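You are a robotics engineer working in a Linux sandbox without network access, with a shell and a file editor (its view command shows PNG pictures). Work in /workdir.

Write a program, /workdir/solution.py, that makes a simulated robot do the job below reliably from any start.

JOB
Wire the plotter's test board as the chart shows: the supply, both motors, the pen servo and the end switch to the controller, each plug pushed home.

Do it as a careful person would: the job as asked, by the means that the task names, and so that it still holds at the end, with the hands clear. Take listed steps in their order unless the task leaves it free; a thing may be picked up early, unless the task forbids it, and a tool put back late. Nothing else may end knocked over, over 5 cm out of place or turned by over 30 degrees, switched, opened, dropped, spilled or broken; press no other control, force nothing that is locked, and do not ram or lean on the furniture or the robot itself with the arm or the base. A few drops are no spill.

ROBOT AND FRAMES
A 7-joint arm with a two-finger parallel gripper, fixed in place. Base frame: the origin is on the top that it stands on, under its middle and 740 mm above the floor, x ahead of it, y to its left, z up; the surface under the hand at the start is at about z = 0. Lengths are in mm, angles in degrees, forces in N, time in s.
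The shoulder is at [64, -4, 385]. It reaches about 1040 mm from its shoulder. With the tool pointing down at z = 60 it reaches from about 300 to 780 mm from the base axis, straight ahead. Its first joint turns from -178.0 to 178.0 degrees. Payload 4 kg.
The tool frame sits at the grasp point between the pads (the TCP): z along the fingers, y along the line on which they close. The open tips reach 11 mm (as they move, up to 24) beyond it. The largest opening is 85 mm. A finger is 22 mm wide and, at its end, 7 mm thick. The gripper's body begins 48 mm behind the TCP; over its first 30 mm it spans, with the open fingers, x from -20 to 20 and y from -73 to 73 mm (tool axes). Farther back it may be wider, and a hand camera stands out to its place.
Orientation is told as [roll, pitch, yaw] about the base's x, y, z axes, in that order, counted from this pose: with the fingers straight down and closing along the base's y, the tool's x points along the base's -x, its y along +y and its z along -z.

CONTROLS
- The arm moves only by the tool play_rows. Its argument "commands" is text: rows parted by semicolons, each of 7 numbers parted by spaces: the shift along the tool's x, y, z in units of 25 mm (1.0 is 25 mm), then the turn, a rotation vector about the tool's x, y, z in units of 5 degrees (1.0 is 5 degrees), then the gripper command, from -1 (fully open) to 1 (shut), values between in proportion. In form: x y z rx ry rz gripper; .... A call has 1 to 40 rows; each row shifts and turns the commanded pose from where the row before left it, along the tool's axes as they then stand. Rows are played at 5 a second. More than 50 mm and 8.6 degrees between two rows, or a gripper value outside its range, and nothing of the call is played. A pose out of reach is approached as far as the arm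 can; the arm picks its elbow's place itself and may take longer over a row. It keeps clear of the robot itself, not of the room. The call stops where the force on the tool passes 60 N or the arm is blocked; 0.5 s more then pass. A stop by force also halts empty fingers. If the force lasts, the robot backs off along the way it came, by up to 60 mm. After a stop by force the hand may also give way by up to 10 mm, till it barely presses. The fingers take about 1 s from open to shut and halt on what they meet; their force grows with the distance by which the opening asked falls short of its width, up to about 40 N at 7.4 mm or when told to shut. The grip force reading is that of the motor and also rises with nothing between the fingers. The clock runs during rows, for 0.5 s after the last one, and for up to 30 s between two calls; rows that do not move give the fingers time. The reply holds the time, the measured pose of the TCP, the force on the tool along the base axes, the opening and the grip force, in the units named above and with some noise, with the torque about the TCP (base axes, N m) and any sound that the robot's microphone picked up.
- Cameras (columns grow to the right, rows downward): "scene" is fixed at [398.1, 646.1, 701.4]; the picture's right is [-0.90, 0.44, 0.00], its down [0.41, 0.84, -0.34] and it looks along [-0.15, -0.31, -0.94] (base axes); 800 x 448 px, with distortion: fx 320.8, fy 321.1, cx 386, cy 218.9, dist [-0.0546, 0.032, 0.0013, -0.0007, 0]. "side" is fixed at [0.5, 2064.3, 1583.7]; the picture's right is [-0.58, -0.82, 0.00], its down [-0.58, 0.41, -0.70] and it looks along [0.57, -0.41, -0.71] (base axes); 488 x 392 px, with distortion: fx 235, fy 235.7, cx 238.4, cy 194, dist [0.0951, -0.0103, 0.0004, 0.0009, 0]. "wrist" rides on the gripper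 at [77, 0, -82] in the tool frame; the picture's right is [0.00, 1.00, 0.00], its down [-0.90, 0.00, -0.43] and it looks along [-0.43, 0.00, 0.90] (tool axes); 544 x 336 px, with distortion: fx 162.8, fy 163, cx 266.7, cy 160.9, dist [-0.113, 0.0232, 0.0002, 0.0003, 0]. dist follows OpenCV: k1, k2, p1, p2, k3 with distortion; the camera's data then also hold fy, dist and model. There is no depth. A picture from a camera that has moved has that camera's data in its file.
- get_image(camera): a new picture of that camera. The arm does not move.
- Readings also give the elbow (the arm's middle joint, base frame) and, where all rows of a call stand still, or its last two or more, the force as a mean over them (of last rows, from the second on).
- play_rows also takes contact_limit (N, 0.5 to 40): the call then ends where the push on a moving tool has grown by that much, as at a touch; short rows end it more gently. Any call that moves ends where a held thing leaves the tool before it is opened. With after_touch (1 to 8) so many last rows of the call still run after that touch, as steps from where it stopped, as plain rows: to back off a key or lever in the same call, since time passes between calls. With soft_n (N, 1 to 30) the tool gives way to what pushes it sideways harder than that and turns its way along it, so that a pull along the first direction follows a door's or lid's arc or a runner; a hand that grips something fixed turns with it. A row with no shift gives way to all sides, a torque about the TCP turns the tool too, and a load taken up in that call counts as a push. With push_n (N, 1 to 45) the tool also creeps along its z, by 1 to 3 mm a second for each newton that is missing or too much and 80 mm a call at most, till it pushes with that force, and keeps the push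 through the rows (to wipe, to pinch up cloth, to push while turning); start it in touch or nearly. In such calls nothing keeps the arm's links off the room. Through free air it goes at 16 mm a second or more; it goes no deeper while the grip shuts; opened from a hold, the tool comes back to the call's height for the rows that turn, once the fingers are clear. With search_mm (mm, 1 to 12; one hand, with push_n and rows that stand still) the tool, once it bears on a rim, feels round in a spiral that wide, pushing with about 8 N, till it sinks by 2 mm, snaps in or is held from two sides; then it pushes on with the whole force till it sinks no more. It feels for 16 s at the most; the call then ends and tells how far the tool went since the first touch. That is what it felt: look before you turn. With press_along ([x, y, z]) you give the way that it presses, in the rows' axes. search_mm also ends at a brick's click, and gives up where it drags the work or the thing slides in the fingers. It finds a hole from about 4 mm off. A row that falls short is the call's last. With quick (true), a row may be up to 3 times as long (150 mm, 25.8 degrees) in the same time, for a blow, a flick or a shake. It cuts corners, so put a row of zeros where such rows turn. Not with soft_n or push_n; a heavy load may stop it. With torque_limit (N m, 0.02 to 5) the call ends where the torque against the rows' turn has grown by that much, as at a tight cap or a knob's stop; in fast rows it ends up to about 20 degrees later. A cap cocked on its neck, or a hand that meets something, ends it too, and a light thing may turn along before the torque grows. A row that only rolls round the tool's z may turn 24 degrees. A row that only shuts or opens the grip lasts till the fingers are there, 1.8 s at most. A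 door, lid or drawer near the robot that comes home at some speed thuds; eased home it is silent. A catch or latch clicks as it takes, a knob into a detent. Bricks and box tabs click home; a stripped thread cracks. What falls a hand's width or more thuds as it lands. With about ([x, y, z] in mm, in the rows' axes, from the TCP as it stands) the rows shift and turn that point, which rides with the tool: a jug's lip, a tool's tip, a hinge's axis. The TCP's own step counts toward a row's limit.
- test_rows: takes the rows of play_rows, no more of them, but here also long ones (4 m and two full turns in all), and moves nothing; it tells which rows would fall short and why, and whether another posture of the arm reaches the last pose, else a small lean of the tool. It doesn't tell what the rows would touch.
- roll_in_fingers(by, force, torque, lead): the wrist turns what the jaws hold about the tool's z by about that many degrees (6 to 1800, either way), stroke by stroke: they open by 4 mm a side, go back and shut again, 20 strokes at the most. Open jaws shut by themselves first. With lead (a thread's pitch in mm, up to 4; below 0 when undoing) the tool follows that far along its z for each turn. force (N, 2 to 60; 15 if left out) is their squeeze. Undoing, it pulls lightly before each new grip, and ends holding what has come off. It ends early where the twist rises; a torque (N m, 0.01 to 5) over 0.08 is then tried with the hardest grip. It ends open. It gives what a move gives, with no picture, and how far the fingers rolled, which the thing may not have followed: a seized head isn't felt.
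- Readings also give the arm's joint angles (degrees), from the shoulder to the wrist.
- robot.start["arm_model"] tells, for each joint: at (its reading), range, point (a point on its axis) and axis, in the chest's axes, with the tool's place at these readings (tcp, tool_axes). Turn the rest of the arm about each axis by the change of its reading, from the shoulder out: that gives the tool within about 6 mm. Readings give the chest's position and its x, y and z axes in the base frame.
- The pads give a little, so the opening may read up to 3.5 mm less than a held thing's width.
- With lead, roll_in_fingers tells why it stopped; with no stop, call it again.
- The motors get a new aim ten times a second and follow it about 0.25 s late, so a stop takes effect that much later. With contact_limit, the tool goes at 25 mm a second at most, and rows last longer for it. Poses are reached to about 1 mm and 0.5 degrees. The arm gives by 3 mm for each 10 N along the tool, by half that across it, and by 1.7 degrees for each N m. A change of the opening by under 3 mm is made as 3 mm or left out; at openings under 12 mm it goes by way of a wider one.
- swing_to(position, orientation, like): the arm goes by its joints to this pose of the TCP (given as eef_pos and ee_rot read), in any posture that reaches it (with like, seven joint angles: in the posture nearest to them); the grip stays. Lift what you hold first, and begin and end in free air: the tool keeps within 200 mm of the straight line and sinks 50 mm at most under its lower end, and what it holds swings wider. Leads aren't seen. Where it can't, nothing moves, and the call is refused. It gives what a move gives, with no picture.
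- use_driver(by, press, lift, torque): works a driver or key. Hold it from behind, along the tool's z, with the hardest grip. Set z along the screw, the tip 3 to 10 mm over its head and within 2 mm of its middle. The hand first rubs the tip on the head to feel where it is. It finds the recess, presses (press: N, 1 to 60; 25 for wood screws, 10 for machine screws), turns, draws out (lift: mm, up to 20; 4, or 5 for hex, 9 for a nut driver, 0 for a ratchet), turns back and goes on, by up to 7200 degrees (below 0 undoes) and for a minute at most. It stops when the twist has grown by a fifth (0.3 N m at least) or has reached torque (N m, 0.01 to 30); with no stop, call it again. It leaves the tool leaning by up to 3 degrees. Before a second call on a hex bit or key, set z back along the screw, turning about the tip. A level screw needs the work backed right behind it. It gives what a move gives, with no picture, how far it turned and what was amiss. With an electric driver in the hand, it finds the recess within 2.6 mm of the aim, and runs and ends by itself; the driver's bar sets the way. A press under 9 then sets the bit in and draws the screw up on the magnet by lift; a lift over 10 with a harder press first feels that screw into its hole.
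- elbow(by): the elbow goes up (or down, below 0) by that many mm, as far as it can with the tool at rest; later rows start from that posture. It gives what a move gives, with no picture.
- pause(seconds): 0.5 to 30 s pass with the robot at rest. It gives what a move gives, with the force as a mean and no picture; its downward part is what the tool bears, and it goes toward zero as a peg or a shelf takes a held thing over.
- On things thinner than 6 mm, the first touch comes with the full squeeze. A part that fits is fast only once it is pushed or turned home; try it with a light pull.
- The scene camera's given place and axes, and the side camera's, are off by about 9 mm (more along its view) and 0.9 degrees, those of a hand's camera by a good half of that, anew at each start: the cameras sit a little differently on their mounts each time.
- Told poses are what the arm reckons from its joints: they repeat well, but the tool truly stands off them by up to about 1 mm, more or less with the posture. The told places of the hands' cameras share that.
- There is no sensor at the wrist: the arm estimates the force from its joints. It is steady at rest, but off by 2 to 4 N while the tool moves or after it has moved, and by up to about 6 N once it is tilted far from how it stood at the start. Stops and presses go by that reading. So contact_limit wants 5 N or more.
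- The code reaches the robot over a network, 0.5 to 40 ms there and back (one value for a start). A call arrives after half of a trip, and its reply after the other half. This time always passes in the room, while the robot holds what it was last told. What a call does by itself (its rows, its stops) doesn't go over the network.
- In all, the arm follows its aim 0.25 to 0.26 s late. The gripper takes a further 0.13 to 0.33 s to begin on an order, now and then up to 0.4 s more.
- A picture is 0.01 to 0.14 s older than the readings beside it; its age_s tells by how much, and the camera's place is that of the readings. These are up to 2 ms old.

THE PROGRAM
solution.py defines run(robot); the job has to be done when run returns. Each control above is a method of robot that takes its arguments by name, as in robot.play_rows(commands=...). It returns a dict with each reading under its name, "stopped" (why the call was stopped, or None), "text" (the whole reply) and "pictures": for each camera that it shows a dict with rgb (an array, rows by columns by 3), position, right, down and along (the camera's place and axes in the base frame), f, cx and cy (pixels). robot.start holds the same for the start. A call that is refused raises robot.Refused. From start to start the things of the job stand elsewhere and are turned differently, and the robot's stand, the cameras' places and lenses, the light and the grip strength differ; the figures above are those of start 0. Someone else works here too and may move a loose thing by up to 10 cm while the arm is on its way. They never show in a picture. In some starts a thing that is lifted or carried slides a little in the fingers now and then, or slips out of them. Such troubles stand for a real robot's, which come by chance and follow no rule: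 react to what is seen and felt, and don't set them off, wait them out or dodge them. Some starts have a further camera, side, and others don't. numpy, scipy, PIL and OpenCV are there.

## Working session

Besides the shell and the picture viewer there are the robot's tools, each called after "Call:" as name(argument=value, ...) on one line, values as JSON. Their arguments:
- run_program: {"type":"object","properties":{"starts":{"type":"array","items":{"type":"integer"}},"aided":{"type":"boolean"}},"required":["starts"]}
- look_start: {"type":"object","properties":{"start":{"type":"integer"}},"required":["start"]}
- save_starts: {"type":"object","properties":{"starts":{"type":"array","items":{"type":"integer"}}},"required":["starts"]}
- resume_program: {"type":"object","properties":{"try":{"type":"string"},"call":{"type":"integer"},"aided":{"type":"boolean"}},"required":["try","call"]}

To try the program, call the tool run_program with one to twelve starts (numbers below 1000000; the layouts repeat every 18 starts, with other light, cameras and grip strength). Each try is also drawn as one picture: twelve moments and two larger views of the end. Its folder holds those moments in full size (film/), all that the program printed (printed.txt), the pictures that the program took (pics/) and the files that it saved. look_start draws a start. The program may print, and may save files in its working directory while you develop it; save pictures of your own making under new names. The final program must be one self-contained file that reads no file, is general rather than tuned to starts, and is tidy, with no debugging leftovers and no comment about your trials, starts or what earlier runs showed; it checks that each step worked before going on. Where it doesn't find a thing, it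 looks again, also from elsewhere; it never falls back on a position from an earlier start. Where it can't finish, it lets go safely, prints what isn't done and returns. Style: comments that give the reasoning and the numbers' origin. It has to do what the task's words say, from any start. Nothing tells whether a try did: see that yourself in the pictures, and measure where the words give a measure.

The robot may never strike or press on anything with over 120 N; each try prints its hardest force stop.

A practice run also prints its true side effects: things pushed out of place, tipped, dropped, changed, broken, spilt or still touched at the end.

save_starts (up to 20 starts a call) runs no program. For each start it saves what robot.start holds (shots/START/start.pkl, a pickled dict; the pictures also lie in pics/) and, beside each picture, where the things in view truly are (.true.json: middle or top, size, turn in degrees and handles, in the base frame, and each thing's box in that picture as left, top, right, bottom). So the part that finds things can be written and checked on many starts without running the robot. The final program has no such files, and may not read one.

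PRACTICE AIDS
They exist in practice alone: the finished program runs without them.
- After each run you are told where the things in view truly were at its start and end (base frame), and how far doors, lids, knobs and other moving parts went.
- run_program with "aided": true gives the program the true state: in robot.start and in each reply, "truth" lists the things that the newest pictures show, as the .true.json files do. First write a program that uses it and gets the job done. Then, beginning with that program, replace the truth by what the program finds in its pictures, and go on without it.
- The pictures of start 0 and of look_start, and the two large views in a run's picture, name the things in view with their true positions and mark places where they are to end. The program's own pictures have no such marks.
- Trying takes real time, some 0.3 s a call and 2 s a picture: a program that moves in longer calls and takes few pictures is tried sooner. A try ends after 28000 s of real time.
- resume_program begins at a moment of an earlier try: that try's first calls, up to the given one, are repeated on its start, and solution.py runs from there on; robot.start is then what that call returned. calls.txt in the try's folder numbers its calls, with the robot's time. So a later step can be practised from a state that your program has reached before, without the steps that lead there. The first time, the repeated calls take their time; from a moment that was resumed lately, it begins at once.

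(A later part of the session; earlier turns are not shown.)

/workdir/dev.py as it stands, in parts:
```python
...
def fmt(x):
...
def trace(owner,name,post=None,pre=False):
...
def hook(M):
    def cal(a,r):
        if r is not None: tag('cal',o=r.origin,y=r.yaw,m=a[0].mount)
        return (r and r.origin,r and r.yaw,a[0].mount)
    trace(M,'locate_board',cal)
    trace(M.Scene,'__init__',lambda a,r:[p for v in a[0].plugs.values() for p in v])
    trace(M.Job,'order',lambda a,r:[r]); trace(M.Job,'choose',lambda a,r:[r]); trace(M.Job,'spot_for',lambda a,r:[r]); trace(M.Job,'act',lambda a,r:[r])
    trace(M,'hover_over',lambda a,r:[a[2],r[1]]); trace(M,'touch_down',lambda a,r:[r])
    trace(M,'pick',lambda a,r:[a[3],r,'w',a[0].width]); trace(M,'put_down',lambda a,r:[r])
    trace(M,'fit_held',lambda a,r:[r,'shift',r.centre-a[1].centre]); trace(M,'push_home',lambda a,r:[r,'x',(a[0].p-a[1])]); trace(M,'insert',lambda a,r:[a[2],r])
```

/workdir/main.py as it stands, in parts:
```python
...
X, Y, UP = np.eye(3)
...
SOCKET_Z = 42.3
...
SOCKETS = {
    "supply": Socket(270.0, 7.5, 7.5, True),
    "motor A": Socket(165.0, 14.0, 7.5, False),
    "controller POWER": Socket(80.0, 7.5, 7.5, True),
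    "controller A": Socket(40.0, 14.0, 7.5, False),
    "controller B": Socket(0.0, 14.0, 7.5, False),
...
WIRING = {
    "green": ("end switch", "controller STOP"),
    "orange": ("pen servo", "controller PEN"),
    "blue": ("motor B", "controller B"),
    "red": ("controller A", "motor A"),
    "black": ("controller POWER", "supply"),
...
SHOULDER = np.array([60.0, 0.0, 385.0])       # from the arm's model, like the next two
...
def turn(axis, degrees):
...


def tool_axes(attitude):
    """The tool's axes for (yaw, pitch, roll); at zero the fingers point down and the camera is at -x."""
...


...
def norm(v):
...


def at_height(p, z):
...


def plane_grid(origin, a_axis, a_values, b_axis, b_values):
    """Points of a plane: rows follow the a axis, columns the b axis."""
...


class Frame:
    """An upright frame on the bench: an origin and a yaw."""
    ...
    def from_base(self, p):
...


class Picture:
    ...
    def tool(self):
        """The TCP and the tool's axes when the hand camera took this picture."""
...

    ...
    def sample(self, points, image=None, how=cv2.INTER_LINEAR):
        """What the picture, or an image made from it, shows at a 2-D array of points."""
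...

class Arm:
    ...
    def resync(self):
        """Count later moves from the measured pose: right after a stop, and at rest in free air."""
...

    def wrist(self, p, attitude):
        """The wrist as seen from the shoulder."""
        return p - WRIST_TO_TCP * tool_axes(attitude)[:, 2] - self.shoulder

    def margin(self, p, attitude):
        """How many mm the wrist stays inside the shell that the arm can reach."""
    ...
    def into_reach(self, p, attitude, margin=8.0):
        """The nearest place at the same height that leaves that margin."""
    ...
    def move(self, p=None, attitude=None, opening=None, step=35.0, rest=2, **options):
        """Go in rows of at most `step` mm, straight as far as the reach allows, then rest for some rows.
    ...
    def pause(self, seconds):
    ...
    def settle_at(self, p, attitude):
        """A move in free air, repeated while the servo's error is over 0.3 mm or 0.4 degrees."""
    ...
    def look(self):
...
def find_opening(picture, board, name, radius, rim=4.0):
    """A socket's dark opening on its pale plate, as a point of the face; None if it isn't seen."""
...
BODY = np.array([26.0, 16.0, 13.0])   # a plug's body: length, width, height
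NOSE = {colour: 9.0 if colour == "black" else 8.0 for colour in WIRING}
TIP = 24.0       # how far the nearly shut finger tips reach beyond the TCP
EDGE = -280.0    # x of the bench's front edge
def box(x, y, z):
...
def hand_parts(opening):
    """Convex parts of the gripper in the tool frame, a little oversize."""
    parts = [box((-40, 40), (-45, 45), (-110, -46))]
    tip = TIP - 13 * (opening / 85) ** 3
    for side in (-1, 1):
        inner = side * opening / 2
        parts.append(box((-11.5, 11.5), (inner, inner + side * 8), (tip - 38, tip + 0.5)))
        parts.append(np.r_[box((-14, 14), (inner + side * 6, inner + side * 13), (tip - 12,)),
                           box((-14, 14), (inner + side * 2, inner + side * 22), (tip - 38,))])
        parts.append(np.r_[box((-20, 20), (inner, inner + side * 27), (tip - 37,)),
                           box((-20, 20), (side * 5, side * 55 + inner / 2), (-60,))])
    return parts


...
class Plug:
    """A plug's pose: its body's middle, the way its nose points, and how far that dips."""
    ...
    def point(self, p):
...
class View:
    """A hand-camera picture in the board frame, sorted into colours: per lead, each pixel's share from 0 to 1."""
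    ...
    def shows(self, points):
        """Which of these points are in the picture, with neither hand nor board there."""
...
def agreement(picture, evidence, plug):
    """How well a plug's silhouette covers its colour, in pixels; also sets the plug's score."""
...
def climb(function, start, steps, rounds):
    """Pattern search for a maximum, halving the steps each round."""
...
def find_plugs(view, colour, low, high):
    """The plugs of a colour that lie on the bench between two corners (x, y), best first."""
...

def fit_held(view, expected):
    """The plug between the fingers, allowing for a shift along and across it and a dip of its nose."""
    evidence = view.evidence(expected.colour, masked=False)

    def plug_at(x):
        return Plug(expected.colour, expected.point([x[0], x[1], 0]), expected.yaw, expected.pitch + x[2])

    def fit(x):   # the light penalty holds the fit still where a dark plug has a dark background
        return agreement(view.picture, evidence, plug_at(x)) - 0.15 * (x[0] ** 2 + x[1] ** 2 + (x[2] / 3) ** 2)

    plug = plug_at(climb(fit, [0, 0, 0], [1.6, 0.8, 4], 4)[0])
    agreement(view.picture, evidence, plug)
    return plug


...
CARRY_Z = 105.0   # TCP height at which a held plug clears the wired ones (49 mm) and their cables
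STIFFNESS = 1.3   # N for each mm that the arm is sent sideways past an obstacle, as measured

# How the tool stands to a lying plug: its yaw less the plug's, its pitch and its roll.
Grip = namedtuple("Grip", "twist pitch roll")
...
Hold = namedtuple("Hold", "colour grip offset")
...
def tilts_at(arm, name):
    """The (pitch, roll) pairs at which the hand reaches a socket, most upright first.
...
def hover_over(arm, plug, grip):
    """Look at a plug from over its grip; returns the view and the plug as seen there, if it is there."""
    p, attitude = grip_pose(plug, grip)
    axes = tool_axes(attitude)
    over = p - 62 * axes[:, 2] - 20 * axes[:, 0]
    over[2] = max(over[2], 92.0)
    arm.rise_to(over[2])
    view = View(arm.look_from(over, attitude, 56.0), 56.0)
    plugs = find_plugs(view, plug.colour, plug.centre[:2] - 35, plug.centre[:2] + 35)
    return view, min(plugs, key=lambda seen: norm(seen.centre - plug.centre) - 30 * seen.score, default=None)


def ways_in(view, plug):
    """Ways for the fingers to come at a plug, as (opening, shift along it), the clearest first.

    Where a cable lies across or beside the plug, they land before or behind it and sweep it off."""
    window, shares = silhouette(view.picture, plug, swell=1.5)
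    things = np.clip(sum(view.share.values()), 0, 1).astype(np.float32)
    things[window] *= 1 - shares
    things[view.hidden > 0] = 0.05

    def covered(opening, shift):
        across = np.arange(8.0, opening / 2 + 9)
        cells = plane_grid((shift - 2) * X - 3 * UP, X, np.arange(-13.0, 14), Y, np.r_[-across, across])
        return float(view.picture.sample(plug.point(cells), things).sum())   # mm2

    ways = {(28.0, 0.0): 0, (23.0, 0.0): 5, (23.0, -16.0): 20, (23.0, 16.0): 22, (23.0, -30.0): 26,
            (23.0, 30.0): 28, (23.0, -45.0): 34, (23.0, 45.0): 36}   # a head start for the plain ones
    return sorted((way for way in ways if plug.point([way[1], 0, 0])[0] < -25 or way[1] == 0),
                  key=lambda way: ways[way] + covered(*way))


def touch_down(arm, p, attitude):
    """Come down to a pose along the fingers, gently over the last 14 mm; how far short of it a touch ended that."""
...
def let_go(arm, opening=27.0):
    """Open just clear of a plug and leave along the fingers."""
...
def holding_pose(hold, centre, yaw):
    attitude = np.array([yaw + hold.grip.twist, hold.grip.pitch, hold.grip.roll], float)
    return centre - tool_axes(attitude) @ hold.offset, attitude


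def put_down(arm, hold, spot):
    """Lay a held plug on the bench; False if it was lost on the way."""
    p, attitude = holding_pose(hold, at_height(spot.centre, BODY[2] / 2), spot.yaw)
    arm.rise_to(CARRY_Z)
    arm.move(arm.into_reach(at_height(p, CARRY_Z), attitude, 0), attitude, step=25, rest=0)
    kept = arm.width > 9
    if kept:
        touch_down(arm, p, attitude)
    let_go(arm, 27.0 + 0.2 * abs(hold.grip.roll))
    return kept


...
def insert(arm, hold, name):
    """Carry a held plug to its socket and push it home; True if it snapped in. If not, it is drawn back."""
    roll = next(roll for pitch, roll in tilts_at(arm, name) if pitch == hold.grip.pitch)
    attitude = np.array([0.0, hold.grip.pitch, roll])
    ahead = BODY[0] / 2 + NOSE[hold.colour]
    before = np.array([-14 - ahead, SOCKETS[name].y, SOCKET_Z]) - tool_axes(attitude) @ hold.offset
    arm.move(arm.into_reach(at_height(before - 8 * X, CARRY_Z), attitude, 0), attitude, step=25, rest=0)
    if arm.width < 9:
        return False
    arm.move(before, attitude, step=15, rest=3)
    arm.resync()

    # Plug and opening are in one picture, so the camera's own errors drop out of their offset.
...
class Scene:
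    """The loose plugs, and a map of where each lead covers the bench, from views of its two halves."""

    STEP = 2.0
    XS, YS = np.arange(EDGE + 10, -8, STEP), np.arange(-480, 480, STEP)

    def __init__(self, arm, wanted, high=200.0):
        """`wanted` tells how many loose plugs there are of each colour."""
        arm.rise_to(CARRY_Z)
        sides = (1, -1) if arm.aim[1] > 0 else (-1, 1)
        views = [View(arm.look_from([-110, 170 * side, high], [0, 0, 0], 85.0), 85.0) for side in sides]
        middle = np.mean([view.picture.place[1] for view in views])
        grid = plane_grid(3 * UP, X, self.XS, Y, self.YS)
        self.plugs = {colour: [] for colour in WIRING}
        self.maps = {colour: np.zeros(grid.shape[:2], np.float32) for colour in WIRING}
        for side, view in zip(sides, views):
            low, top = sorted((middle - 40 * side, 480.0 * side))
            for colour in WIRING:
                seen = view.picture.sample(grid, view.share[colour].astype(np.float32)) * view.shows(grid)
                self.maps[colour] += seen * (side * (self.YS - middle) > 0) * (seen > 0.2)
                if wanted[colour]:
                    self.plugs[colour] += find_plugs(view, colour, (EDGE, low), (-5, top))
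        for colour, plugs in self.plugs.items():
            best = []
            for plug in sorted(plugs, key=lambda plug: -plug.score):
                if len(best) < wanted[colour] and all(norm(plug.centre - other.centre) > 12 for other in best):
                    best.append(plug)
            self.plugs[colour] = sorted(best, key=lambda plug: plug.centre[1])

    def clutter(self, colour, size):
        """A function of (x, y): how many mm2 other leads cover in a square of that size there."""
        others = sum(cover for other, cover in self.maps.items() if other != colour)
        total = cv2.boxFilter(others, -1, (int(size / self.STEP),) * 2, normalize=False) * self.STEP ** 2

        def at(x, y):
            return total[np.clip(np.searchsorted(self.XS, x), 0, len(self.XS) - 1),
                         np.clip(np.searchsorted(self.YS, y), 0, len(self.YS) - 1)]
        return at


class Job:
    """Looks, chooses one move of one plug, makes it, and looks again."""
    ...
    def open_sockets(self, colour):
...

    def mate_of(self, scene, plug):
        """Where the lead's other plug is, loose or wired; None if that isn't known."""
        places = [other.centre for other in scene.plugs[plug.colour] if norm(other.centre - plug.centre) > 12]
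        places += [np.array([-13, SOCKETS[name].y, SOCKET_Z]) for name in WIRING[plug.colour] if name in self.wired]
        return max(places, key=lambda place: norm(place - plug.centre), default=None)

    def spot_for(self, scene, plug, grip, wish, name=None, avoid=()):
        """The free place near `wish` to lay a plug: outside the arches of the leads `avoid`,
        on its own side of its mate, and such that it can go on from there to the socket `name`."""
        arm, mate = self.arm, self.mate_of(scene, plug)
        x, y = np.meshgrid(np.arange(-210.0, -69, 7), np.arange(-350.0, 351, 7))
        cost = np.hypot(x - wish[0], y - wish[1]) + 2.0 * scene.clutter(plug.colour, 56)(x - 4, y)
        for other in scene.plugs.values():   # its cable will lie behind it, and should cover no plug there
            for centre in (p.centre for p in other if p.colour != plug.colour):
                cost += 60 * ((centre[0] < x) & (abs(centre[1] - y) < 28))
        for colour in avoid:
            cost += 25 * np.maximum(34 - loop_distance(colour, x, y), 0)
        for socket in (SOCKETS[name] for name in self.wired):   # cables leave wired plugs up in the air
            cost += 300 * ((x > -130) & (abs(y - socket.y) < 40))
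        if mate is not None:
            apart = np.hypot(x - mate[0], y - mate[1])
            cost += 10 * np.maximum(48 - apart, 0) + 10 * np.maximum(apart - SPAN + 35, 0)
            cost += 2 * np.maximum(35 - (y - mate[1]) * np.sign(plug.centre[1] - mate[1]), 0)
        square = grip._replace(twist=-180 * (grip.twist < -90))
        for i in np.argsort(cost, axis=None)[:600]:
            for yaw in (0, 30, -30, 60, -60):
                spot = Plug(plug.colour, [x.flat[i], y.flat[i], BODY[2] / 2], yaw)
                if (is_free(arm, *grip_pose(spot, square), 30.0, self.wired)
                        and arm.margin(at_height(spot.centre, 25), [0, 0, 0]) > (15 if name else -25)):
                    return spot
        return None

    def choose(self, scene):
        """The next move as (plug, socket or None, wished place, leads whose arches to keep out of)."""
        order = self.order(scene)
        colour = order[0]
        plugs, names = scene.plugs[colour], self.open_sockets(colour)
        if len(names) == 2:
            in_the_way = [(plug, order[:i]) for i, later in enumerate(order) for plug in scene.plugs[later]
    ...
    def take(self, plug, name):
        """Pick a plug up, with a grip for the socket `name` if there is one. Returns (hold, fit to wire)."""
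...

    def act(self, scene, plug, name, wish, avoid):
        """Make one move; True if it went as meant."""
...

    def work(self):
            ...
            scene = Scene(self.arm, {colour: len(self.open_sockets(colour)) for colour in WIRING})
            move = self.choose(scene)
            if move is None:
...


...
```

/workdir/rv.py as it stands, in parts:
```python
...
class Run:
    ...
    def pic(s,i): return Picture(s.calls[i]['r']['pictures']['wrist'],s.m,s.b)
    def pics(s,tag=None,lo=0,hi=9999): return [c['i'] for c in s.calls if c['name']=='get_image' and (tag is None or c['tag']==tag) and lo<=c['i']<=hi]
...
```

View /workdir/v/a.png

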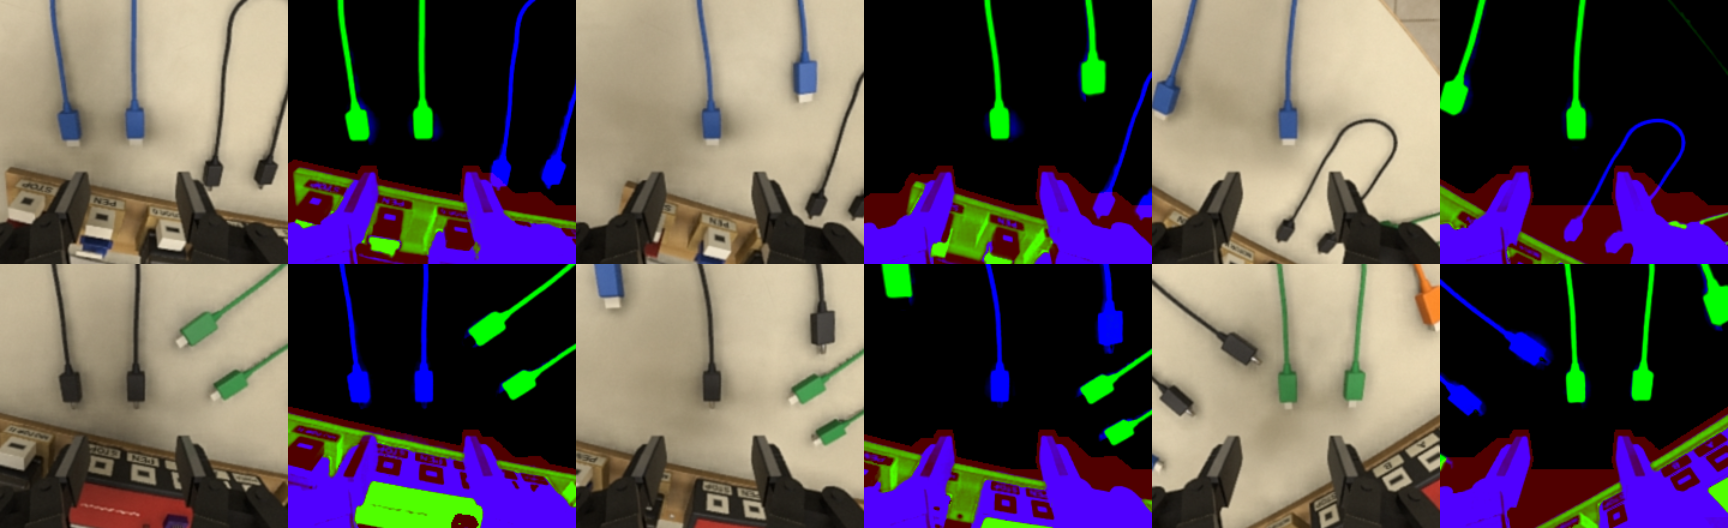

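```bash
cd /workdir && python3 - <<'EOF'
import re
def sub(path,old,new):
    s=open(path).read(); assert s.count(old)==1,(path,old[:50],s.count(old)); open(path,'w').write(s.replace(old,new))
def between(path,a,b,new):
    s=open(path).read(); i=s.index(a); j=s.index(b,i) if b else len(s); open(path,'w').write(s[:i]+new+s[j:])
open('ed.py','w').write('''def sub(path,old,new):
    path='/workdir/src/'+path; s=open(path).read(); assert s.count(old)==1,(path,old[:50],s.count(old)); open(path,'w').write(s.replace(old,new))
def between(path,a,b,new):
    path='/workdir/src/'+path; s=open(path).read(); assert s.count(a)==1,(a,s.count(a)); i=s.index(a); j=s.index(b,i) if b else len(s); open(path,'w').write(s[:i]+new+s[j:])
''')
from ed import *
between('c_plugs.py','def fit_held(',None,'''def fit_held(view, expected):
    """The plug between the fingers, allowing for a shift along and across it."""
    evidence = view.evidence(expected.colour, masked=False)

    def plug_at(x):
        return Plug(expected.colour, expected.point([x[0], x[1], 0]), expected.yaw, expected.pitch)

    def fit(x):   # the light penalty holds the fit still where a dark plug has a dark background
        return agreement(view.picture, evidence, plug_at(x)) - 0.15 * (x[0] ** 2 + x[1] ** 2)

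    plug = plug_at(climb(fit, [0, 0], [1.6, 0.8], 4)[0])
    agreement(view.picture, evidence, plug)
    return plug
''')
sub('c_plugs.py','''    tip = TIP - 13 * (opening / 85) ** 3
''','''    tip = TIP - 13 * (opening / 85) ** 3
    if 9 < opening < 20:   # with a plug in it
        parts.append(box((-26, 26), (-9, 9), (tip - 14, tip + 2)))
''')
sub('d_hands.py','''    things = np.clip(sum(view.share.values()), 0, 1).astype(np.float32)
''','''    things = (sum(view.share.values()) > 0.55).astype(np.float32)   # shadows stay under that
''')
sub('d_hands.py','''STIFFNESS = 1.3   # N for each mm that the arm is sent sideways past an obstacle, as measured
''','')
between('d_hands.py','def put_down(',None,'''def carry_over(arm, hold, spot):
    p, attitude = holding_pose(hold, spot.centre, spot.yaw)
    arm.rise_to(CARRY_Z)
    arm.move(arm.into_reach(at_height(p, CARRY_Z), attitude, 0), attitude, step=25, rest=3)


def put_down(arm, hold, spot):
    """Lay a held plug on the bench; False if it was lost on the way."""
    carry_over(arm, hold, spot)
    kept = arm.width > 9
    if kept:
        touch_down(arm, *holding_pose(hold, at_height(spot.centre, BODY[2] / 2), spot.yaw))
    let_go(arm, 27.0 + 0.2 * abs(hold.grip.roll))
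    return kept


def push(arm, p, attitude):
    """From a pose with the nose at the face, push in steps until the plug snaps in or bears 17 N.

    Plugs snap at 12 to 15 N and slide in a weak grip from 28 N on; the arm gives 1 mm for 1.3 N.
    Returns how far past that pose the arm was sent."""
    arm.pause(0.5)
    rest_force = arm.force
    for depth in np.arange(10.0, 29.0, 3.0):
        arm.move(p + depth * X, attitude, step=2.0)
        if arm.has_heard("snap") or (rest_force - arm.force)[0] > 17 or arm.width < 9:
            break
    return depth


def rock(arm, p, attitude, depth, name):
    """Rock a plug about the socket's mouth while pushing it, nose up first.

    A stiff cable can hold a lying plug's tail up by 15 degrees, and over 3 degrees askew it jams half way in."""
    mouth = np.array([0.0, SOCKETS[name].y, SOCKET_Z])
    for angle in (-3, -6, -9, -12, -15, 0, 3, 6, 9, 0):
        there, turned = mouth + turn("y", angle) @ (p - mouth) + depth * X, attitude + [0, angle, 0]
        if arm.margin(there, turned) > -6:
            arm.move(there, turned, step=2.0)
        if arm.has_heard("snap") or arm.width < 9:
            break


def push_home(arm, at_face, attitude, name):
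    """Push a held plug into the socket before it; True if it snapped in, and then the arm is unloaded.

    The socket takes a nose within about 1 mm. Its height isn't seen from behind, so several are tried."""
    arm.heard.clear()
    deepest = -np.inf
    for lift in (0.0, -1.6, 1.6, -3.2, 3.2):
        p = at_face + lift * UP
        arm.settle_at(p - 4 * X, attitude)
        depth = push(arm, p, attitude)
        if not arm.has_heard("snap") and arm.p[0] > deepest + 0.8:
            deepest = arm.p[0]
            rock(arm, p, attitude, depth, name)
        if arm.has_heard("snap"):
            arm.move(arm.aim - (arm.aim - arm.p)[0] * X, step=4.0)
            return True
        arm.move(p - 4 * X, attitude, step=4.0, rest=0)
        if arm.width < 9:
            break
    return False


def insert(arm, hold, name):
    """Carry a held plug to its socket and push it home; True if it snapped in. If not, it is drawn back."""
    roll = next(roll for pitch, roll in tilts_at(arm, name) if pitch == hold.grip.pitch)
    attitude = np.array([0.0, hold.grip.pitch, roll])
    ahead = BODY[0] / 2 + NOSE[hold.colour]
    before = np.array([-14 - ahead, SOCKETS[name].y, SOCKET_Z]) - tool_axes(attitude) @ hold.offset
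    arm.move(arm.into_reach(at_height(before - 8 * X, CARRY_Z), attitude, 0), attitude, step=25, rest=0)
    if arm.width < 9:
        return False
    arm.move(before, attitude, step=15, rest=3)
    arm.resync()

    # Plug and opening are in one picture, so the camera's own errors drop out of their offset.
    view = View(arm.look(), arm.width)
    tcp, axes = view.picture.tool()
    expected = Plug(hold.colour, tcp + axes @ hold.offset, arm.attitude[0], arm.attitude[1] - hold.grip.pitch)
    plug = fit_held(view, expected)
    shift = plug.centre - expected.centre
    opening = find_opening(view.picture, Frame(), name, 4.0, rim=2.5)
    # A plug that has slid back by over 4 mm would put the fingers on the face before it is home.
    if plug.score < 0.4 or not -4.5 < shift[0] < 7 or abs(arm.width - BODY[1]) > 1.2:
        return False
    aside = (SOCKETS[name].y if opening is None else opening[1]) - plug.centre[1]
    if push_home(arm, np.array([before[0] + 14 - shift[0], arm.p[1] + aside, before[2]]), attitude, name):
        return True
    arm.move(before, attitude, step=4.0)
    return False
''')
sub('a_core.py','''    def wrist(self, p, attitude):''','''    def has_heard(self, sound):
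        return any(sound in heard for heard in self.heard)

    def wrist(self, p, attitude):''')

between('e_plan.py','    def __init__(self, arm, wanted, high=200.0):','    def clutter(','''    GRID = plane_grid(3 * UP, X, XS, Y, YS)

    def __init__(self, arm, wanted, high=200.0):
        """`wanted` tells how many loose plugs there are of each colour."""
        arm.rise_to(CARRY_Z)
        self.plugs = {colour: [] for colour in WIRING}
        self.maps = {colour: np.zeros(self.GRID.shape[:2], np.float32) for colour in WIRING}
        sides = (1, -1) if arm.aim[1] > 0 else (-1, 1)
        views = [View(arm.look_from([-110, 170 * side, high], [0, 0, 0], 85.0), 85.0) for side in sides]
        middle = np.mean([view.picture.place[1] for view in views])
        for side, view in zip(sides, views):
            self.take_in(view, wanted, *sorted((middle, 480.0 * side)))

    def take_in(self, view, wanted, low, high):
        """Add what a view shows between two values of y."""
        shown = view.shows(self.GRID) & (self.YS > low) & (self.YS < high)
        for colour in WIRING:
            seen = view.picture.sample(self.GRID, view.share[colour].astype(np.float32))
            self.maps[colour][shown] = (seen * (seen > 0.3))[shown]
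            if wanted[colour]:
                found = self.plugs[colour] + find_plugs(view, colour, (EDGE, low - 40), (-5, high + 40))
                best = []
                for plug in sorted(found, key=lambda plug: -plug.score):
                    if len(best) < wanted[colour] and all(norm(plug.centre - other.centre) > 12 for other in best):
                        best.append(plug)
                self.plugs[colour] = sorted(best, key=lambda plug: plug.centre[1])

    def renew(self, view, wanted):
        """Replace what was known of the bench near the hand by what it sees now."""
        y = view.picture.place[1]
        for plugs in self.plugs.values():
            plugs[:] = [plug for plug in plugs
                        if abs(plug.centre[1] - y) > 160 or not view.shows(plug.centre[None, None]).all()]
        self.take_in(view, wanted, y - 160, y + 160)

''')
between('e_plan.py','    def mate_of(','        cost = np.hypot(x - wish','''    def loose(self):
        return {colour: len(self.open_sockets(colour)) for colour in WIRING}

    def mate_of(self, scene, colour):
        """Where the other plug of the lead in the hand is, loose or wired; None if that isn't known."""
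        places = [other.centre for other in scene.plugs[colour]]
        places += [np.array([-13, SOCKETS[name].y, SOCKET_Z]) for name in WIRING[colour] if name in self.wired]
        return places[0] if places else None

    def spot_for(self, scene, hold, side, wish, name, avoid):
        """The free place near `wish` to lay the held plug: outside the arches of the leads `avoid`,
        on that side of its mate, and such that it can go on from there to the socket `name`."""
        arm, mate = self.arm, self.mate_of(scene, hold.colour)
        x, y = np.meshgrid(np.arange(-210.0, -69, 7), np.arange(-350.0, 351, 7))
''')
s=open('src/e_plan.py').read()
i=s.index('        cost = np.hypot(x - wish'); j=s.index('    def choose(')
body=s[i:j].replace('plug.colour','hold.colour').replace('np.sign(plug.centre[1] - mate[1])','side').replace('square = grip._replace(twist=-180 * (grip.twist < -90))\n        ','').replace('square','hold.grip')
open('src/e_plan.py','w').write(s[:i]+body+s[j:])
between('e_plan.py','    def act(','            move = self.choose','''    def lay_down(self, scene, plug, hold, wish, name, avoid):
        """Put the held plug, taken from where `plug` lay, on a free place near `wish`."""
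        arm = self.arm
        scene.plugs[plug.colour].remove(plug)
        mate = self.mate_of(scene, plug.colour)
        side = 0.0 if mate is None else np.sign(plug.centre[1] - mate[1])
        spot = self.spot_for(scene, hold, side, wish, name, avoid) or plug
        # On the way, the lead may have dragged its mate or swept other plugs there.
        carry_over(arm, hold, spot)
        scene.renew(View(arm.look(), arm.width), {**self.loose(), plug.colour: self.loose()[plug.colour] - 1})
        return put_down(arm, hold, self.spot_for(scene, hold, side, wish, name, avoid) or spot)

    def act(self, scene, plug, name, wish, avoid):
        """Make one move; True if it went as meant."""
        arm = self.arm
        hold, direct = self.take(plug, name)
        if hold is None:
            return False
        if direct and insert(arm, hold, name):
            self.wired.add(name)
            let_go(arm)
            return True
        if arm.width < 9:
            return False
        return self.lay_down(scene, plug, hold, (-110.0, SOCKETS[name].y) if name else wish, name, avoid) and not direct

    def work(self):
        for _ in range(45):
            if len(self.wired) == len(SOCKETS):
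                return
            scene = Scene(self.arm, self.loose())
''')
sub('e_plan.py','''np.arange(-480, 480, STEP)

    GRID''','''np.arange(-480, 480, STEP)
    GRID''')
s=open('dev.py').read()
s=s.replace("trace(M,'push_home',lambda a,r:[r,'x',(a[0].p-a[1])]);","trace(M,'push',lambda a,r:[r,'x',(a[0].p-a[1]),'F',a[0].force]); trace(M,'rock',lambda a,r:[a[0].attitude[1]-a[2][1]]);")
open('dev.py','w').write(s)
EOF
python3 build.py && python3 -m pyflakes main.py 2>/dev/null; sed -n '/def spot_for/,/def choose/p' src/e_plan.py; python3 - <<'EOF'
import sys; sys.path.insert(0,'/workdir')
from rv import *
import main
R=Run('009_start1')
class FA(Arm):
    def __init__(s): s.frame=R.b; s.shoulder=R.b.from_base(SHOULDER); s.aim=np.array([0,100,200.]); s.k=list(R.pics('__init__')[:2])
    def rise_to(s,z): pass
    def look_from(s,p,*a): return min((R.pic(i) for i in s.k),key=lambda q:abs(q.place[1]-p[1]))
a=FA(); J=Job(a); sc=Scene(a,J.loose()); m=J.choose(sc); print(dev.fmt(m))
sc.plugs[m[0].colour].remove(m[0]); h=Hold(m[0].colour,Grip(0,0,0),np.array([-2,0,19.]))
print(dev.fmt(J.spot_for(sc,h,1,m[2],None,m[3])))
sc.renew(View(R.pic(R.pics('insert')[0]),16.1),J.loose()); print(dev.fmt([p for v in sc.plugs.values() for p in v]))
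EOF
```

```text
    def spot_for(self, scene, hold, side, wish, name, avoid):
        """The free place near `wish` to lay the held plug: outside the arches of the leads `avoid`,
        on that side of its mate, and such that it can go on from there to the socket `name`."""
        arm, mate = self.arm, self.mate_of(scene, hold.colour)
        x, y = np.meshgrid(np.arange(-210.0, -69, 7), np.arange(-350.0, 351, 7))
        cost = np.hypot(x - wish[0], y - wish[1]) + 2.0 * scene.clutter(hold.colour, 56)(x - 4, y)
        for other in scene.plugs.values():   # its cable will lie behind it, and should cover no plug there
            for centre in (p.centre for p in other if p.colour != hold.colour):
                cost += 60 * ((centre[0] < x) & (abs(centre[1] - y) < 28))
        for colour in avoid:
            cost += 25 * np.maximum(34 - loop_distance(colour, x, y), 0)
        for socket in (SOCKETS[name] for name in self.wired):   # cables leave wired plugs up in the air
            cost += 300 * ((x > -130) & (abs(y - socket.y) < 40))
        if mate is not None:
            apart = np.hypot(x - mate[0], y - mate[1])
            cost += 10 * np.maximum(48 - apart, 0) + 10 * np.maximum(apart - SPAN + 35, 0)
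            cost += 2 * np.maximum(35 - (y - mate[1]) * side, 0)
        for i in np.argsort(cost, axis=None)[:600]:
            for yaw in (0, 30, -30, 60, -60):
                spot = Plug(hold.colour, [x.flat[i], y.flat[i], BODY[2] / 2], yaw)
                if (is_free(arm, *grip_pose(spot, hold.grip), 30.0, self.wired)
                        and arm.margin(at_height(spot.centre, 25), [0, 0, 0]) > (15 if name else -25)):
                    return spot
        return None

    def choose(self, scene):
(<black -89.8,-130.5 yaw19 s0.77>,None,(-89.8,-130.5,6.5),(green,orange,blue,red))
<black -189.0,-133.0 yaw0 s0.00>
(<green -88.5,-98.7 yaw49 s0.90>,<green -64.5,-0.9 yaw10 s0.82>,<orange -60.2,60.6 yaw29 s0.80>,<orange -90.2,112.6 yaw29 s0.83>,<blue -107.8,-337.2 yaw3 s0.95>,<blue -134.0,-292.2 yaw-180 s0.77>,<red -68.0,301.1 yaw-24 s0.78>,<red -42.5,355.4 yaw-23 s0.77>)
```

Call:
run_program(starts=[0,1,2,3,4,6,7,11,13,15], aided=true)

```text
start 0: the program ran to its end; ended at 766 s after 524 calls; force stops 0; side effects: none; picture: runs/012_start0/film.png
truly, at the start (base frame, mm): black lead middle [464.0, 360.0, 3.0]; black plug middle [449.0, 253.0, 7.0], turned 157.0 degrees; black plug middle [394.0, 278.0, 7.0], turned 156.0 degrees; red lead middle [759.0, 460.0, 2.0]; red plug middle [768.0, 353.0, 7.0], turned 168.0 degrees; red plug middle [709.0, 365.0, 7.0], turned 168.0 degrees; blue lead middle [313.0, 353.0, 3.0]; blue plug middle [280.0, 250.0, 7.0], turned 146.0 degrees; blue plug middle [230.0, 284.0, 7.0], turned 146.0 degrees; orange lead middle [740.0, 331.0, 3.0]; orange plug middle [714.0, 226.0, 7.0], turned 150.0 degrees; orange plug middle [662.0, 256.0, 7.0], turned 150.0 degrees; green lead middle [526.0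, 379.0, 4.0]; green plug middle [549.0, 274.0, 7.0], turned 177.0 degrees; green plug middle [491.0, 278.0, 7.0], turned 177.0 degrees
truly, at the end (base frame, mm): black lead middle [676.0, 282.0, 23.0]; black plug middle [770.0, 192.0, 42.0], turned 180.0 degrees; black plug middle [580.0, 192.0, 42.0], turned 180.0 degrees; red lead middle [603.0, 289.0, 18.0]; red plug middle [665.0, 193.0, 41.0], turned -180.0 degrees; red plug middle [540.0, 192.0, 42.0], turned 180.0 degrees; blue lead middle [421.0, 287.0, 22.0]; blue plug middle [500.0, 192.0, 42.0], turned -180.0 degrees; blue plug middle [345.0, 192.0, 42.0], turned 180.0 degrees; orange lead middle [369.0, 284.0, 23.0]; orange plug middle [460.0, 192.0, 41.0], turned -180.0 degrees; orange plug middle [275.0, 192.0, 42.0], turned 179.0 degrees; green lead middle [313.0, 278.0, 25.0]; green plug middle [420.0, 192.0, 41.0], turned -180.0 degrees; green plug middle [205.0, 192.0, 42.0], turned 180.0 degrees; wiring chart middle [505.0, -66.0, 133.0], turned -170.0 degrees
All ten plugs are home.
real 1182

start 1: the program ran to its end; ended at 640 s after 444 calls; force stops 0; side effects: none; picture: runs/012_start1/film.png
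truly, at the start (base frame, mm): black lead middle [400.0, 105.0, 3.0]; black plug middle [382.0, -2.0, 7.0], turned 154.0 degrees; black plug middle [328.0, 24.0, 7.0], turned 154.0 degrees; red lead middle [776.0, -313.0, 3.0]; red plug middle [689.0, -377.0, 7.0], turned 110.0 degrees; red plug middle [669.0, -320.0, 7.0], turned 110.0 degrees; blue lead middle [351.0, 179.0, 3.0]; blue plug middle [274.0, 104.0, 7.0], turned 118.0 degrees; blue plug middle [246.0, 157.0, 7.0], turned 118.0 degrees; orange lead middle [552.0, -66.0, 3.0]; orange plug middle [555.0, -174.0, 7.0], turned 165.0 degrees; orange plug middle [497.0, -159.0, 7.0], turned 165.0 degrees; green lead middle [488.0, -9.0, 3.0]; green plug middle [455.0, -111.0, 7.0], turned 146.0 degrees; green plug middle [405.0, -78.0, 7.0], turned 146.0 degrees; wiring chart middle [282.0, -373.0, 133.0], turned 139.0 degrees
truly, at the end (base frame, mm): black lead middle [607.0, -206.0, 26.0]; black plug middle [609.0, -338.0, 42.0], turned 135.0 degrees; black plug middle [475.0, -204.0, 42.0], turned 135.0 degrees; red lead middle [561.0, -150.0, 22.0]; red plug middle [535.0, -264.0, 42.0], turned 135.0 degrees; red plug middle [447.0, -175.0, 42.0], turned 135.0 degrees; blue lead middle [431.0, -25.0, 22.0]; blue plug middle [419.0, -147.0, 42.0], turned 135.0 degrees; blue plug middle [309.0, -37.0, 42.0], turned 135.0 degrees; orange lead middle [390.0, 11.0, 22.0]; orange plug middle [390.0, -119.0, 42.0], turned 135.0 degrees; orange plug middle [260.0, 12.0, 42.0], turned 135.0 degrees; green lead middle [346.0, 46.0, 22.0]; green plug middle [362.0, -90.0, 42.0], turned 137.0 degrees; green plug middle [210.0, 62.0, 42.0], turned 135.0 degrees; wiring chart middle [282.0, -373.0, 133.0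], turned 139.0 degrees
All ten plugs are home.
real 983

start 2: the program ran to its end; ended at 510 s after 345 calls; force stops 0; side effects: none; picture: runs/012_start2/film.png
truly, at the start (base frame, mm): black lead middle [572.0, 39.0, 3.0]; black plug middle [533.0, -62.0, 7.0], turned 143.0 degrees; black plug middle [485.0, -25.0, 7.0], turned 143.0 degrees; red lead middle [895.0, -204.0, 3.0]; red plug middle [830.0, -290.0, 7.0], turned 126.0 degrees; red plug middle [794.0, -242.0, 7.0], turned 126.0 degrees; blue lead middle [577.0, 140.0, 2.0]; blue plug middle [483.0, 87.0, 7.0], turned 103.0 degrees; blue plug middle [469.0, 146.0, 7.0], turned 103.0 degrees; orange lead middle [789.0, -175.0, 3.0]; orange plug middle [692.0, -223.0, 7.0], turned 100.0 degrees; orange plug middle [682.0, -163.0, 7.0], turned 100.0 degrees; green lead middle [625.0, -33.0, 3.0]; green plug middle [617.0, -141.0, 7.0], turned 159.0 degrees; green plug middle [560.0, -119.0, 7.0], turned 159.0 degrees; wiring chart middle [316.0, -315.0, 133.0], turned 130.0 degrees
truly, at the end (base frame, mm): black lead middle [619.0, 70.0, 3.0]; black plug middle [533.0, 30.0, 7.0], turned 97.0 degrees; black plug middle [515.0, 42.0, 7.0], turned 120.0 degrees; red lead middle [667.0, -185.0, 22.0]; red plug middle [641.0, -299.0, 42.0], turned 135.0 degrees; red plug middle [553.0, -211.0, 42.0], turned 135.0 degrees; blue lead middle [537.0, -60.0, 22.0]; blue plug middle [525.0, -182.0, 42.0], turned 135.0 degrees; blue plug middle [415.0, -73.0, 42.0], turned 135.0 degrees; orange lead middle [496.0, -23.0, 25.0]; orange plug middle [497.0, -154.0, 43.0], turned 136.0 degrees; orange plug middle [366.0, -23.0, 42.0], turned 135.0 degrees; green lead middle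 [452.0, 10.0, 23.0]; green plug middle [468.0, -126.0, 42.0], turned 135.0 degrees; green plug middle [316.0, 26.0, 42.0], turned 135.0 degrees; wiring chart middle [316.0, -315.0, 133.0], turned 130.0 degrees
Not done: no plug is home in supply, controller POWER.
real 883

start 3: the program ran to its end; ended at 659 s after 455 calls; force stops 0; side effects: none; picture: runs/012_start3/film.png
truly, at the start (base frame, mm): black lead middle [500.0, -15.0, 3.0]; black plug middle [434.0, -103.0, 7.0], turned 133.0 degrees; black plug middle [402.0, -56.0, 7.0], turned 127.0 degrees; red lead middle [771.0, -286.0, 3.0]; red plug middle [737.0, -389.0, 7.0], turned 145.0 degrees; red plug middle [687.0, -355.0, 7.0], turned 145.0 degrees; blue lead middle [435.0, 108.0, 3.0]; blue plug middle [364.0, 26.0, 7.0], turned 122.0 degrees; blue plug middle [332.0, 77.0, 7.0], turned 123.0 degrees; orange lead middle [757.0, -148.0, 3.0]; orange plug middle [669.0, -210.0, 7.0], turned 109.0 degrees; orange plug middle [650.0, -153.0, 7.0], turned 109.0 degrees; green lead middle [584.0, -44.0, 3.0]; green plug middle [556.0, -151.0, 7.0], turned 155.0 degrees; green plug middle [513.0, -117.0, 7.0], turned 153.0 degrees
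truly, at the end (base frame, mm): black lead middle [677.0, -278.0, 24.0]; black plug middle [680.0, -409.0, 42.0], turned 135.0 degrees; black plug middle [546.0, -275.0, 42.0], turned 135.0 degrees; red lead middle [629.0, -221.0, 20.0]; red plug middle [607.0, -333.0, 43.0], turned 135.0 degrees; red plug middle [517.0, -246.0, 42.0], turned 135.0 degrees; blue lead middle [502.0, -96.0, 22.0]; blue plug middle [489.0, -218.0, 42.0], turned 135.0 degrees; blue plug middle [380.0, -108.0, 42.0], turned 135.0 degrees; orange lead middle [460.0, -60.0, 22.0]; orange plug middle [461.0, -189.0, 42.0], turned 135.0 degrees; orange plug middle [330.0, -59.0, 42.0], turned 135.0 degrees; green lead middle [417.0, -25.0, 24.0]; green plug middle [433.0, -161.0, 42.0], turned 135.0 degrees; green plug middle [281.0, -9.0, 42.0], turned 134.0 degrees; wiring chart middle [265.0, -371.0, 133.0], turned 126.0 degrees
All ten plugs are home.
real 1080

start 4: the program ran to its end; ended at 655 s after 451 calls; force stops 0; side effects: none; picture: runs/012_start4/film.png
truly, at the start (base frame, mm): black lead middle [501.0, 34.0, 3.0]; black plug middle [420.0, -42.0, 7.0], turned 120.0 degrees; black plug middle [401.0, 8.0, 7.0], turned 123.0 degrees; red lead middle [767.0, -270.0, 3.0]; red plug middle [684.0, -340.0, 7.0], turned 114.0 degrees; red plug middle [660.0, -285.0, 7.0], turned 114.0 degrees; blue lead middle [402.0, 64.0, 3.0]; blue plug middle [308.0, 10.0, 7.0], turned 104.0 degrees; blue plug middle [294.0, 68.0, 7.0], turned 103.0 degrees; orange lead middle [658.0, -84.0, 3.0]; orange plug middle [651.0, -191.0, 7.0], turned 160.0 degrees; orange plug middle [594.0, -171.0, 7.0], turned 160.0 degrees; green lead middle [585.0, -26.0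, 3.0]; green plug middle [548.0, -127.0, 7.0], turned 144.0 degrees; green plug middle [500.0, -92.0, 7.0], turned 144.0 degrees; wiring chart middle [240.0, -367.0, 133.0], turned 140.0 degrees
truly, at the end (base frame, mm): black lead middle [643.0, -242.0, 26.0]; black plug middle [645.0, -373.0, 42.0], turned 135.0 degrees; black plug middle [510.0, -239.0, 42.0], turned 135.0 degrees; red lead middle [596.0, -185.0, 22.0]; red plug middle [571.0, -299.0, 42.0], turned 135.0 degrees; red plug middle [482.0, -210.0, 42.0], turned 135.0 degrees; blue lead middle [466.0, -60.0, 22.0]; blue plug middle [454.0, -182.0, 42.0], turned 135.0 degrees; blue plug middle [345.0, -73.0, 42.0], turned 135.0 degrees; orange lead middle [426.0, -24.0, 28.0]; orange plug middle [426.0, -154.0, 43.0], turned 135.0 degrees; orange plug middle [296.0, -23.0, 43.0], turned 134.0 degrees; green lead middle [383.0, 10.0, 27.0]; green plug middle [397.0, -126.0, 42.0], turned 135.0 degrees; green plug middle [245.0, 26.0, 42.0], turned 135.0 degrees; wiring chart middle [240.0, -367.0, 133.0], turned 140.0 degrees
All ten plugs are home.
real 1022

start 6: the program ran to its end; ended at 804 s after 555 calls; force stops 0; side effects: none; picture: runs/012_start6/film.png
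truly, at the start (base frame, mm): black lead middle [380.0, 438.0, 3.0]; black plug middle [436.0, 346.0, 7.0], turned -165.0 degrees; black plug middle [379.0, 330.0, 7.0], turned -165.0 degrees; red lead middle [802.0, 455.0, 3.0]; red plug middle [820.0, 349.0, 7.0], turned 173.0 degrees; red plug middle [760.0, 356.0, 7.0], turned 173.0 degrees; blue lead middle [229.0, 456.0, 3.0]; blue plug middle [286.0, 364.0, 7.0], turned -164.0 degrees; blue plug middle [229.0, 348.0, 7.0], turned -164.0 degrees; orange lead middle [651.0, 486.0, 3.0]; orange plug middle [668.0, 380.0, 7.0], turned 173.0 degrees; orange plug middle [608.0, 387.0, 7.0], turned 173.0 degrees; green lead middle [557.0, 472.0, 3.0]; green plug middle [517.0, 372.0, 7.0], turned 142.0 degrees; green plug middle [470.0, 409.0, 7.0], turned 142.0 degrees
truly, at the end (base frame, mm): black lead middle [675.0, 383.0, 26.0]; black plug middle [770.0, 292.0, 42.0], turned 180.0 degrees; black plug middle [580.0, 292.0, 42.0], turned 180.0 degrees; red lead middle [603.0, 390.0, 22.0]; red plug middle [665.0, 292.0, 42.0], turned -180.0 degrees; red plug middle [540.0, 292.0, 42.0], turned 180.0 degrees; blue lead middle [422.0, 387.0, 22.0]; blue plug middle [500.0, 292.0, 42.0], turned -180.0 degrees; blue plug middle [345.0, 292.0, 42.0], turned 180.0 degrees; orange lead middle [368.0, 384.0, 26.0]; orange plug middle [460.0, 292.0, 42.0], turned -180.0 degrees; orange plug middle [275.0, 292.0, 42.0], turned 180.0 degrees; green lead middle [313.0, 377.0, 23.0]; green plug middle [420.0, 292.0, 42.0], turned -180.0 degrees; green plug middle [205.0, 292.0, 42.0], turned 180.0 degrees; wiring chart middle [376.0, 47.0, 133.0], turned 175.0 degrees
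All ten plugs are home.
real 1271

start 7: the program ran to its end; ended at 712 s after 491 calls; force stops 0; side effects: none; picture: runs/012_start7/film.png
truly, at the start (base frame, mm): black lead middle [383.0, 421.0, 3.0]; black plug middle [406.0, 315.0, 7.0], turned 176.0 degrees; black plug middle [346.0, 319.0, 7.0], turned 176.0 degrees; red lead middle [847.0, 381.0, 3.0]; red plug middle [835.0, 273.0, 7.0], turned 158.0 degrees; red plug middle [780.0, 296.0, 7.0], turned 158.0 degrees; blue lead middle [255.0, 381.0, 3.0]; blue plug middle [251.0, 273.0, 7.0], turned 162.0 degrees; blue plug middle [194.0, 292.0, 7.0], turned 162.0 degrees; orange lead middle [667.0, 332.0, 3.0]; orange plug middle [662.0, 224.0, 7.0], turned 161.0 degrees; orange plug middle [605.0, 243.0, 7.0], turned 161.0 degrees; green lead middle [460.0, 356.0, 3.0]; green plug middle [503.0, 257.0, 7.0], turned -173.0 degrees; green plug middle [443.0, 250.0, 7.0], turned -173.0 degrees
truly, at the end (base frame, mm): black lead middle [688.0, 234.0, 35.0]; black plug middle [770.0, 192.0, 42.0], turned 180.0 degrees; black plug middle [580.0, 192.0, 42.0], turned 180.0 degrees; red lead middle [604.0, 290.0, 22.0]; red plug middle [665.0, 192.0, 42.0], turned -180.0 degrees; red plug middle [540.0, 192.0, 42.0], turned 180.0 degrees; blue lead middle [422.0, 287.0, 22.0]; blue plug middle [500.0, 192.0, 42.0], turned -180.0 degrees; blue plug middle [345.0, 192.0, 42.0], turned 180.0 degrees; orange lead middle [368.0, 283.0, 22.0]; orange plug middle [460.0, 192.0, 42.0], turned -180.0 degrees; orange plug middle [275.0, 192.0, 42.0], turned 180.0 degrees; green lead middle [313.0, 277.0, 24.0]; green plug middle [420.0, 192.0, 42.0], turned -180.0 degrees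; green plug middle [205.0, 192.0, 42.0], turned 180.0 degrees; wiring chart middle [376.0, -59.0, 133.0], turned 180.0 degrees
All ten plugs are home.
real 1128

start 11: the program ran to its end; ended at 495 s after 336 calls; force stops 0; side effects: none; picture: runs/012_start11/film.png
truly, at the start (base frame, mm): black lead middle [312.0, 472.0, 3.0]; black plug middle [343.0, 368.0, 7.0], turned 180.0 degrees; black plug middle [283.0, 368.0, 7.0], turned 180.0 degrees; red lead middle [668.0, 524.0, 3.0]; red plug middle [708.0, 423.0, 7.0], turned -175.0 degrees; red plug middle [648.0, 418.0, 7.0], turned -175.0 degrees; blue lead middle [198.0, 462.0, 3.0]; blue plug middle [194.0, 354.0, 7.0], turned 161.0 degrees; blue plug middle [137.0, 374.0, 7.0], turned 161.0 degrees; orange lead middle [575.0, 526.0, 3.0]; orange plug middle [583.0, 419.0, 7.0], turned 168.0 degrees; orange plug middle [524.0, 431.0, 7.0], turned 168.0 degrees; green lead middle [436.0, 468.0, 3.0]; green plug middle [481.0, 370.0, 7.0], turned -172.0 degrees; green plug middle [422.0, 361.0, 7.0], turned -172.0 degrees; wiring chart middle [390.0, 18.0, 133.0], turned 179.0 degrees
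truly, at the end (base frame, mm): black lead middle [299.0, 560.0, 2.0]; black plug middle [331.0, 468.0, 7.0], turned 177.0 degrees; black plug middle [290.0, 447.0, 7.0], turned -173.0 degrees; red lead middle [552.0, 390.0, 23.0]; red plug middle [615.0, 292.0, 42.0], turned -180.0 degrees; red plug middle [490.0, 292.0, 42.0], turned 180.0 degrees; blue lead middle [373.0, 387.0, 22.0]; blue plug middle [450.0, 292.0, 42.0], turned -180.0 degrees; blue plug middle [295.0, 292.0, 42.0], turned 180.0 degrees; orange lead middle [317.0, 383.0, 22.0]; orange plug middle [410.0, 292.0, 42.0], turned -180.0 degrees; orange plug middle [225.0, 292.0, 42.0], turned 180.0 degrees; green lead middle [263.0, 377.0, 23.0]; green plug middle [370.0, 292.0, 42.0], turned -180.0 degrees; green plug middle [155.0, 292.0, 42.0], turned 180.0 degrees; wiring chart middle [390.0, 18.0, 133.0], turned 179.0 degrees
Not done: no plug is home in supply, controller POWER.
real 846

start 13: the program ran to its end; ended at 649 s after 440 calls; force stops 0; side effects: none; picture: runs/012_start13/film.png
truly, at the start (base frame, mm): black lead middle [457.0, 107.0, 4.0]; black plug middle [434.0, 9.0, 7.0], turned 147.0 degrees; black plug middle [382.0, 23.0, 7.0], turned 151.0 degrees; red lead middle [763.0, -134.0, 3.0]; red plug middle [714.0, -230.0, 7.0], turned 137.0 degrees; red plug middle [670.0, -189.0, 7.0], turned 137.0 degrees; blue lead middle [423.0, 104.0, 4.0]; blue plug middle [327.0, 60.0, 7.0], turned 99.0 degrees; blue plug middle [315.0, 118.0, 7.0], turned 100.0 degrees; orange lead middle [641.0, -34.0, 5.0]; orange plug middle [625.0, -140.0, 7.0], turned 156.0 degrees; orange plug middle [570.0, -116.0, 7.0], turned 153.0 degrees; green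 lead middle [604.0, -1.0, 3.0]; green plug middle [524.0, -74.0, 7.0], turned 117.0 degrees; green plug middle [499.0, -19.0, 7.0], turned 115.0 degrees
truly, at the end (base frame, mm): black lead middle [642.0, -170.0, 25.0]; black plug middle [645.0, -303.0, 42.0], turned 135.0 degrees; black plug middle [511.0, -168.0, 41.0], turned 135.0 degrees; red lead middle [596.0, -115.0, 22.0]; red plug middle [571.0, -228.0, 42.0], turned 135.0 degrees; red plug middle [482.0, -140.0, 42.0], turned 135.0 degrees; blue lead middle [467.0, 11.0, 22.0]; blue plug middle [454.0, -111.0, 42.0], turned 135.0 degrees; blue plug middle [344.0, -2.0, 42.0], turned 135.0 degrees; orange lead middle [426.0, 46.0, 21.0]; orange plug middle [426.0, -83.0, 42.0], turned 135.0 degrees; orange plug middle [295.0, 48.0, 41.0], turned 134.0 degrees; green lead middle [382.0, 80.0, 22.0]; green plug middle [397.0, -55.0, 42.0], turned 135.0 degrees; green plug middle [245.0, 97.0, 42.0], turned 135.0 degrees; wiring chart middle [347.0, -375.0, 133.0], turned 130.0 degrees
All ten plugs are home.
real 1026

start 15: the program ran to its end; ended at 730 s after 502 calls; force stops 0; side effects: none; picture: runs/012_start15/film.png
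truly, at the start (base frame, mm): black lead middle [437.0, -310.0, 3.0]; black plug middle [347.0, -336.0, 7.0], turned 110.0 degrees; black plug middle [327.0, -280.0, 7.0], turned 110.0 degrees; red lead middle [557.0, -706.0, 2.0]; red plug middle [474.0, -776.0, 7.0], turned 114.0 degrees; red plug middle [450.0, -721.0, 7.0], turned 114.0 degrees; blue lead middle [581.0, -233.0, -1.0]; blue plug middle [487.0, -285.0, 7.0], turned 102.0 degrees; blue plug middle [474.0, -226.0, 7.0], turned 102.0 degrees; orange lead middle [461.0, -668.0, 3.0]; orange plug middle [354.0, -695.0, 7.0], turned 83.0 degrees; orange plug middle [362.0, -636.0, 7.0], turned 83.0 degrees; green lead middle [470.0, -462.0, 3.0]; green plug middle [391.0, -535.0, 7.0], turned 116.0 degrees; green plug middle [364.0, -482.0, 7.0], turned 116.0 degrees
truly, at the end (base frame, mm): black lead middle [365.0, -669.0, 33.0]; black plug middle [291.0, -580.0, 42.0], turned 90.0 degrees; black plug middle [291.0, -770.0, 42.0], turned 91.0 degrees; red lead middle [390.0, -604.0, 22.0]; red plug middle [292.0, -665.0, 42.0], turned 90.0 degrees; red plug middle [292.0, -540.0, 42.0], turned 90.0 degrees; blue lead middle [387.0, -423.0, 22.0]; blue plug middle [292.0, -500.0, 42.0], turned 90.0 degrees; blue plug middle [292.0, -345.0, 42.0], turned 90.0 degrees; orange lead middle [384.0, -364.0, 26.0]; orange plug middle [292.0, -460.0, 43.0], turned 91.0 degrees; orange plug middle [292.0, -275.0, 42.0], turned 90.0 degrees; green lead middle [377.0, -313.0, 24.0]; green plug middle [292.0, -420.0, 42.0], turned 90.0 degrees; green plug middle [292.0, -205.0, 42.0], turned 90.0 degrees; wiring chart middle [9.0, -476.0, 133.0], turned 93.0 degrees
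All ten plugs are home.
real 1111
```

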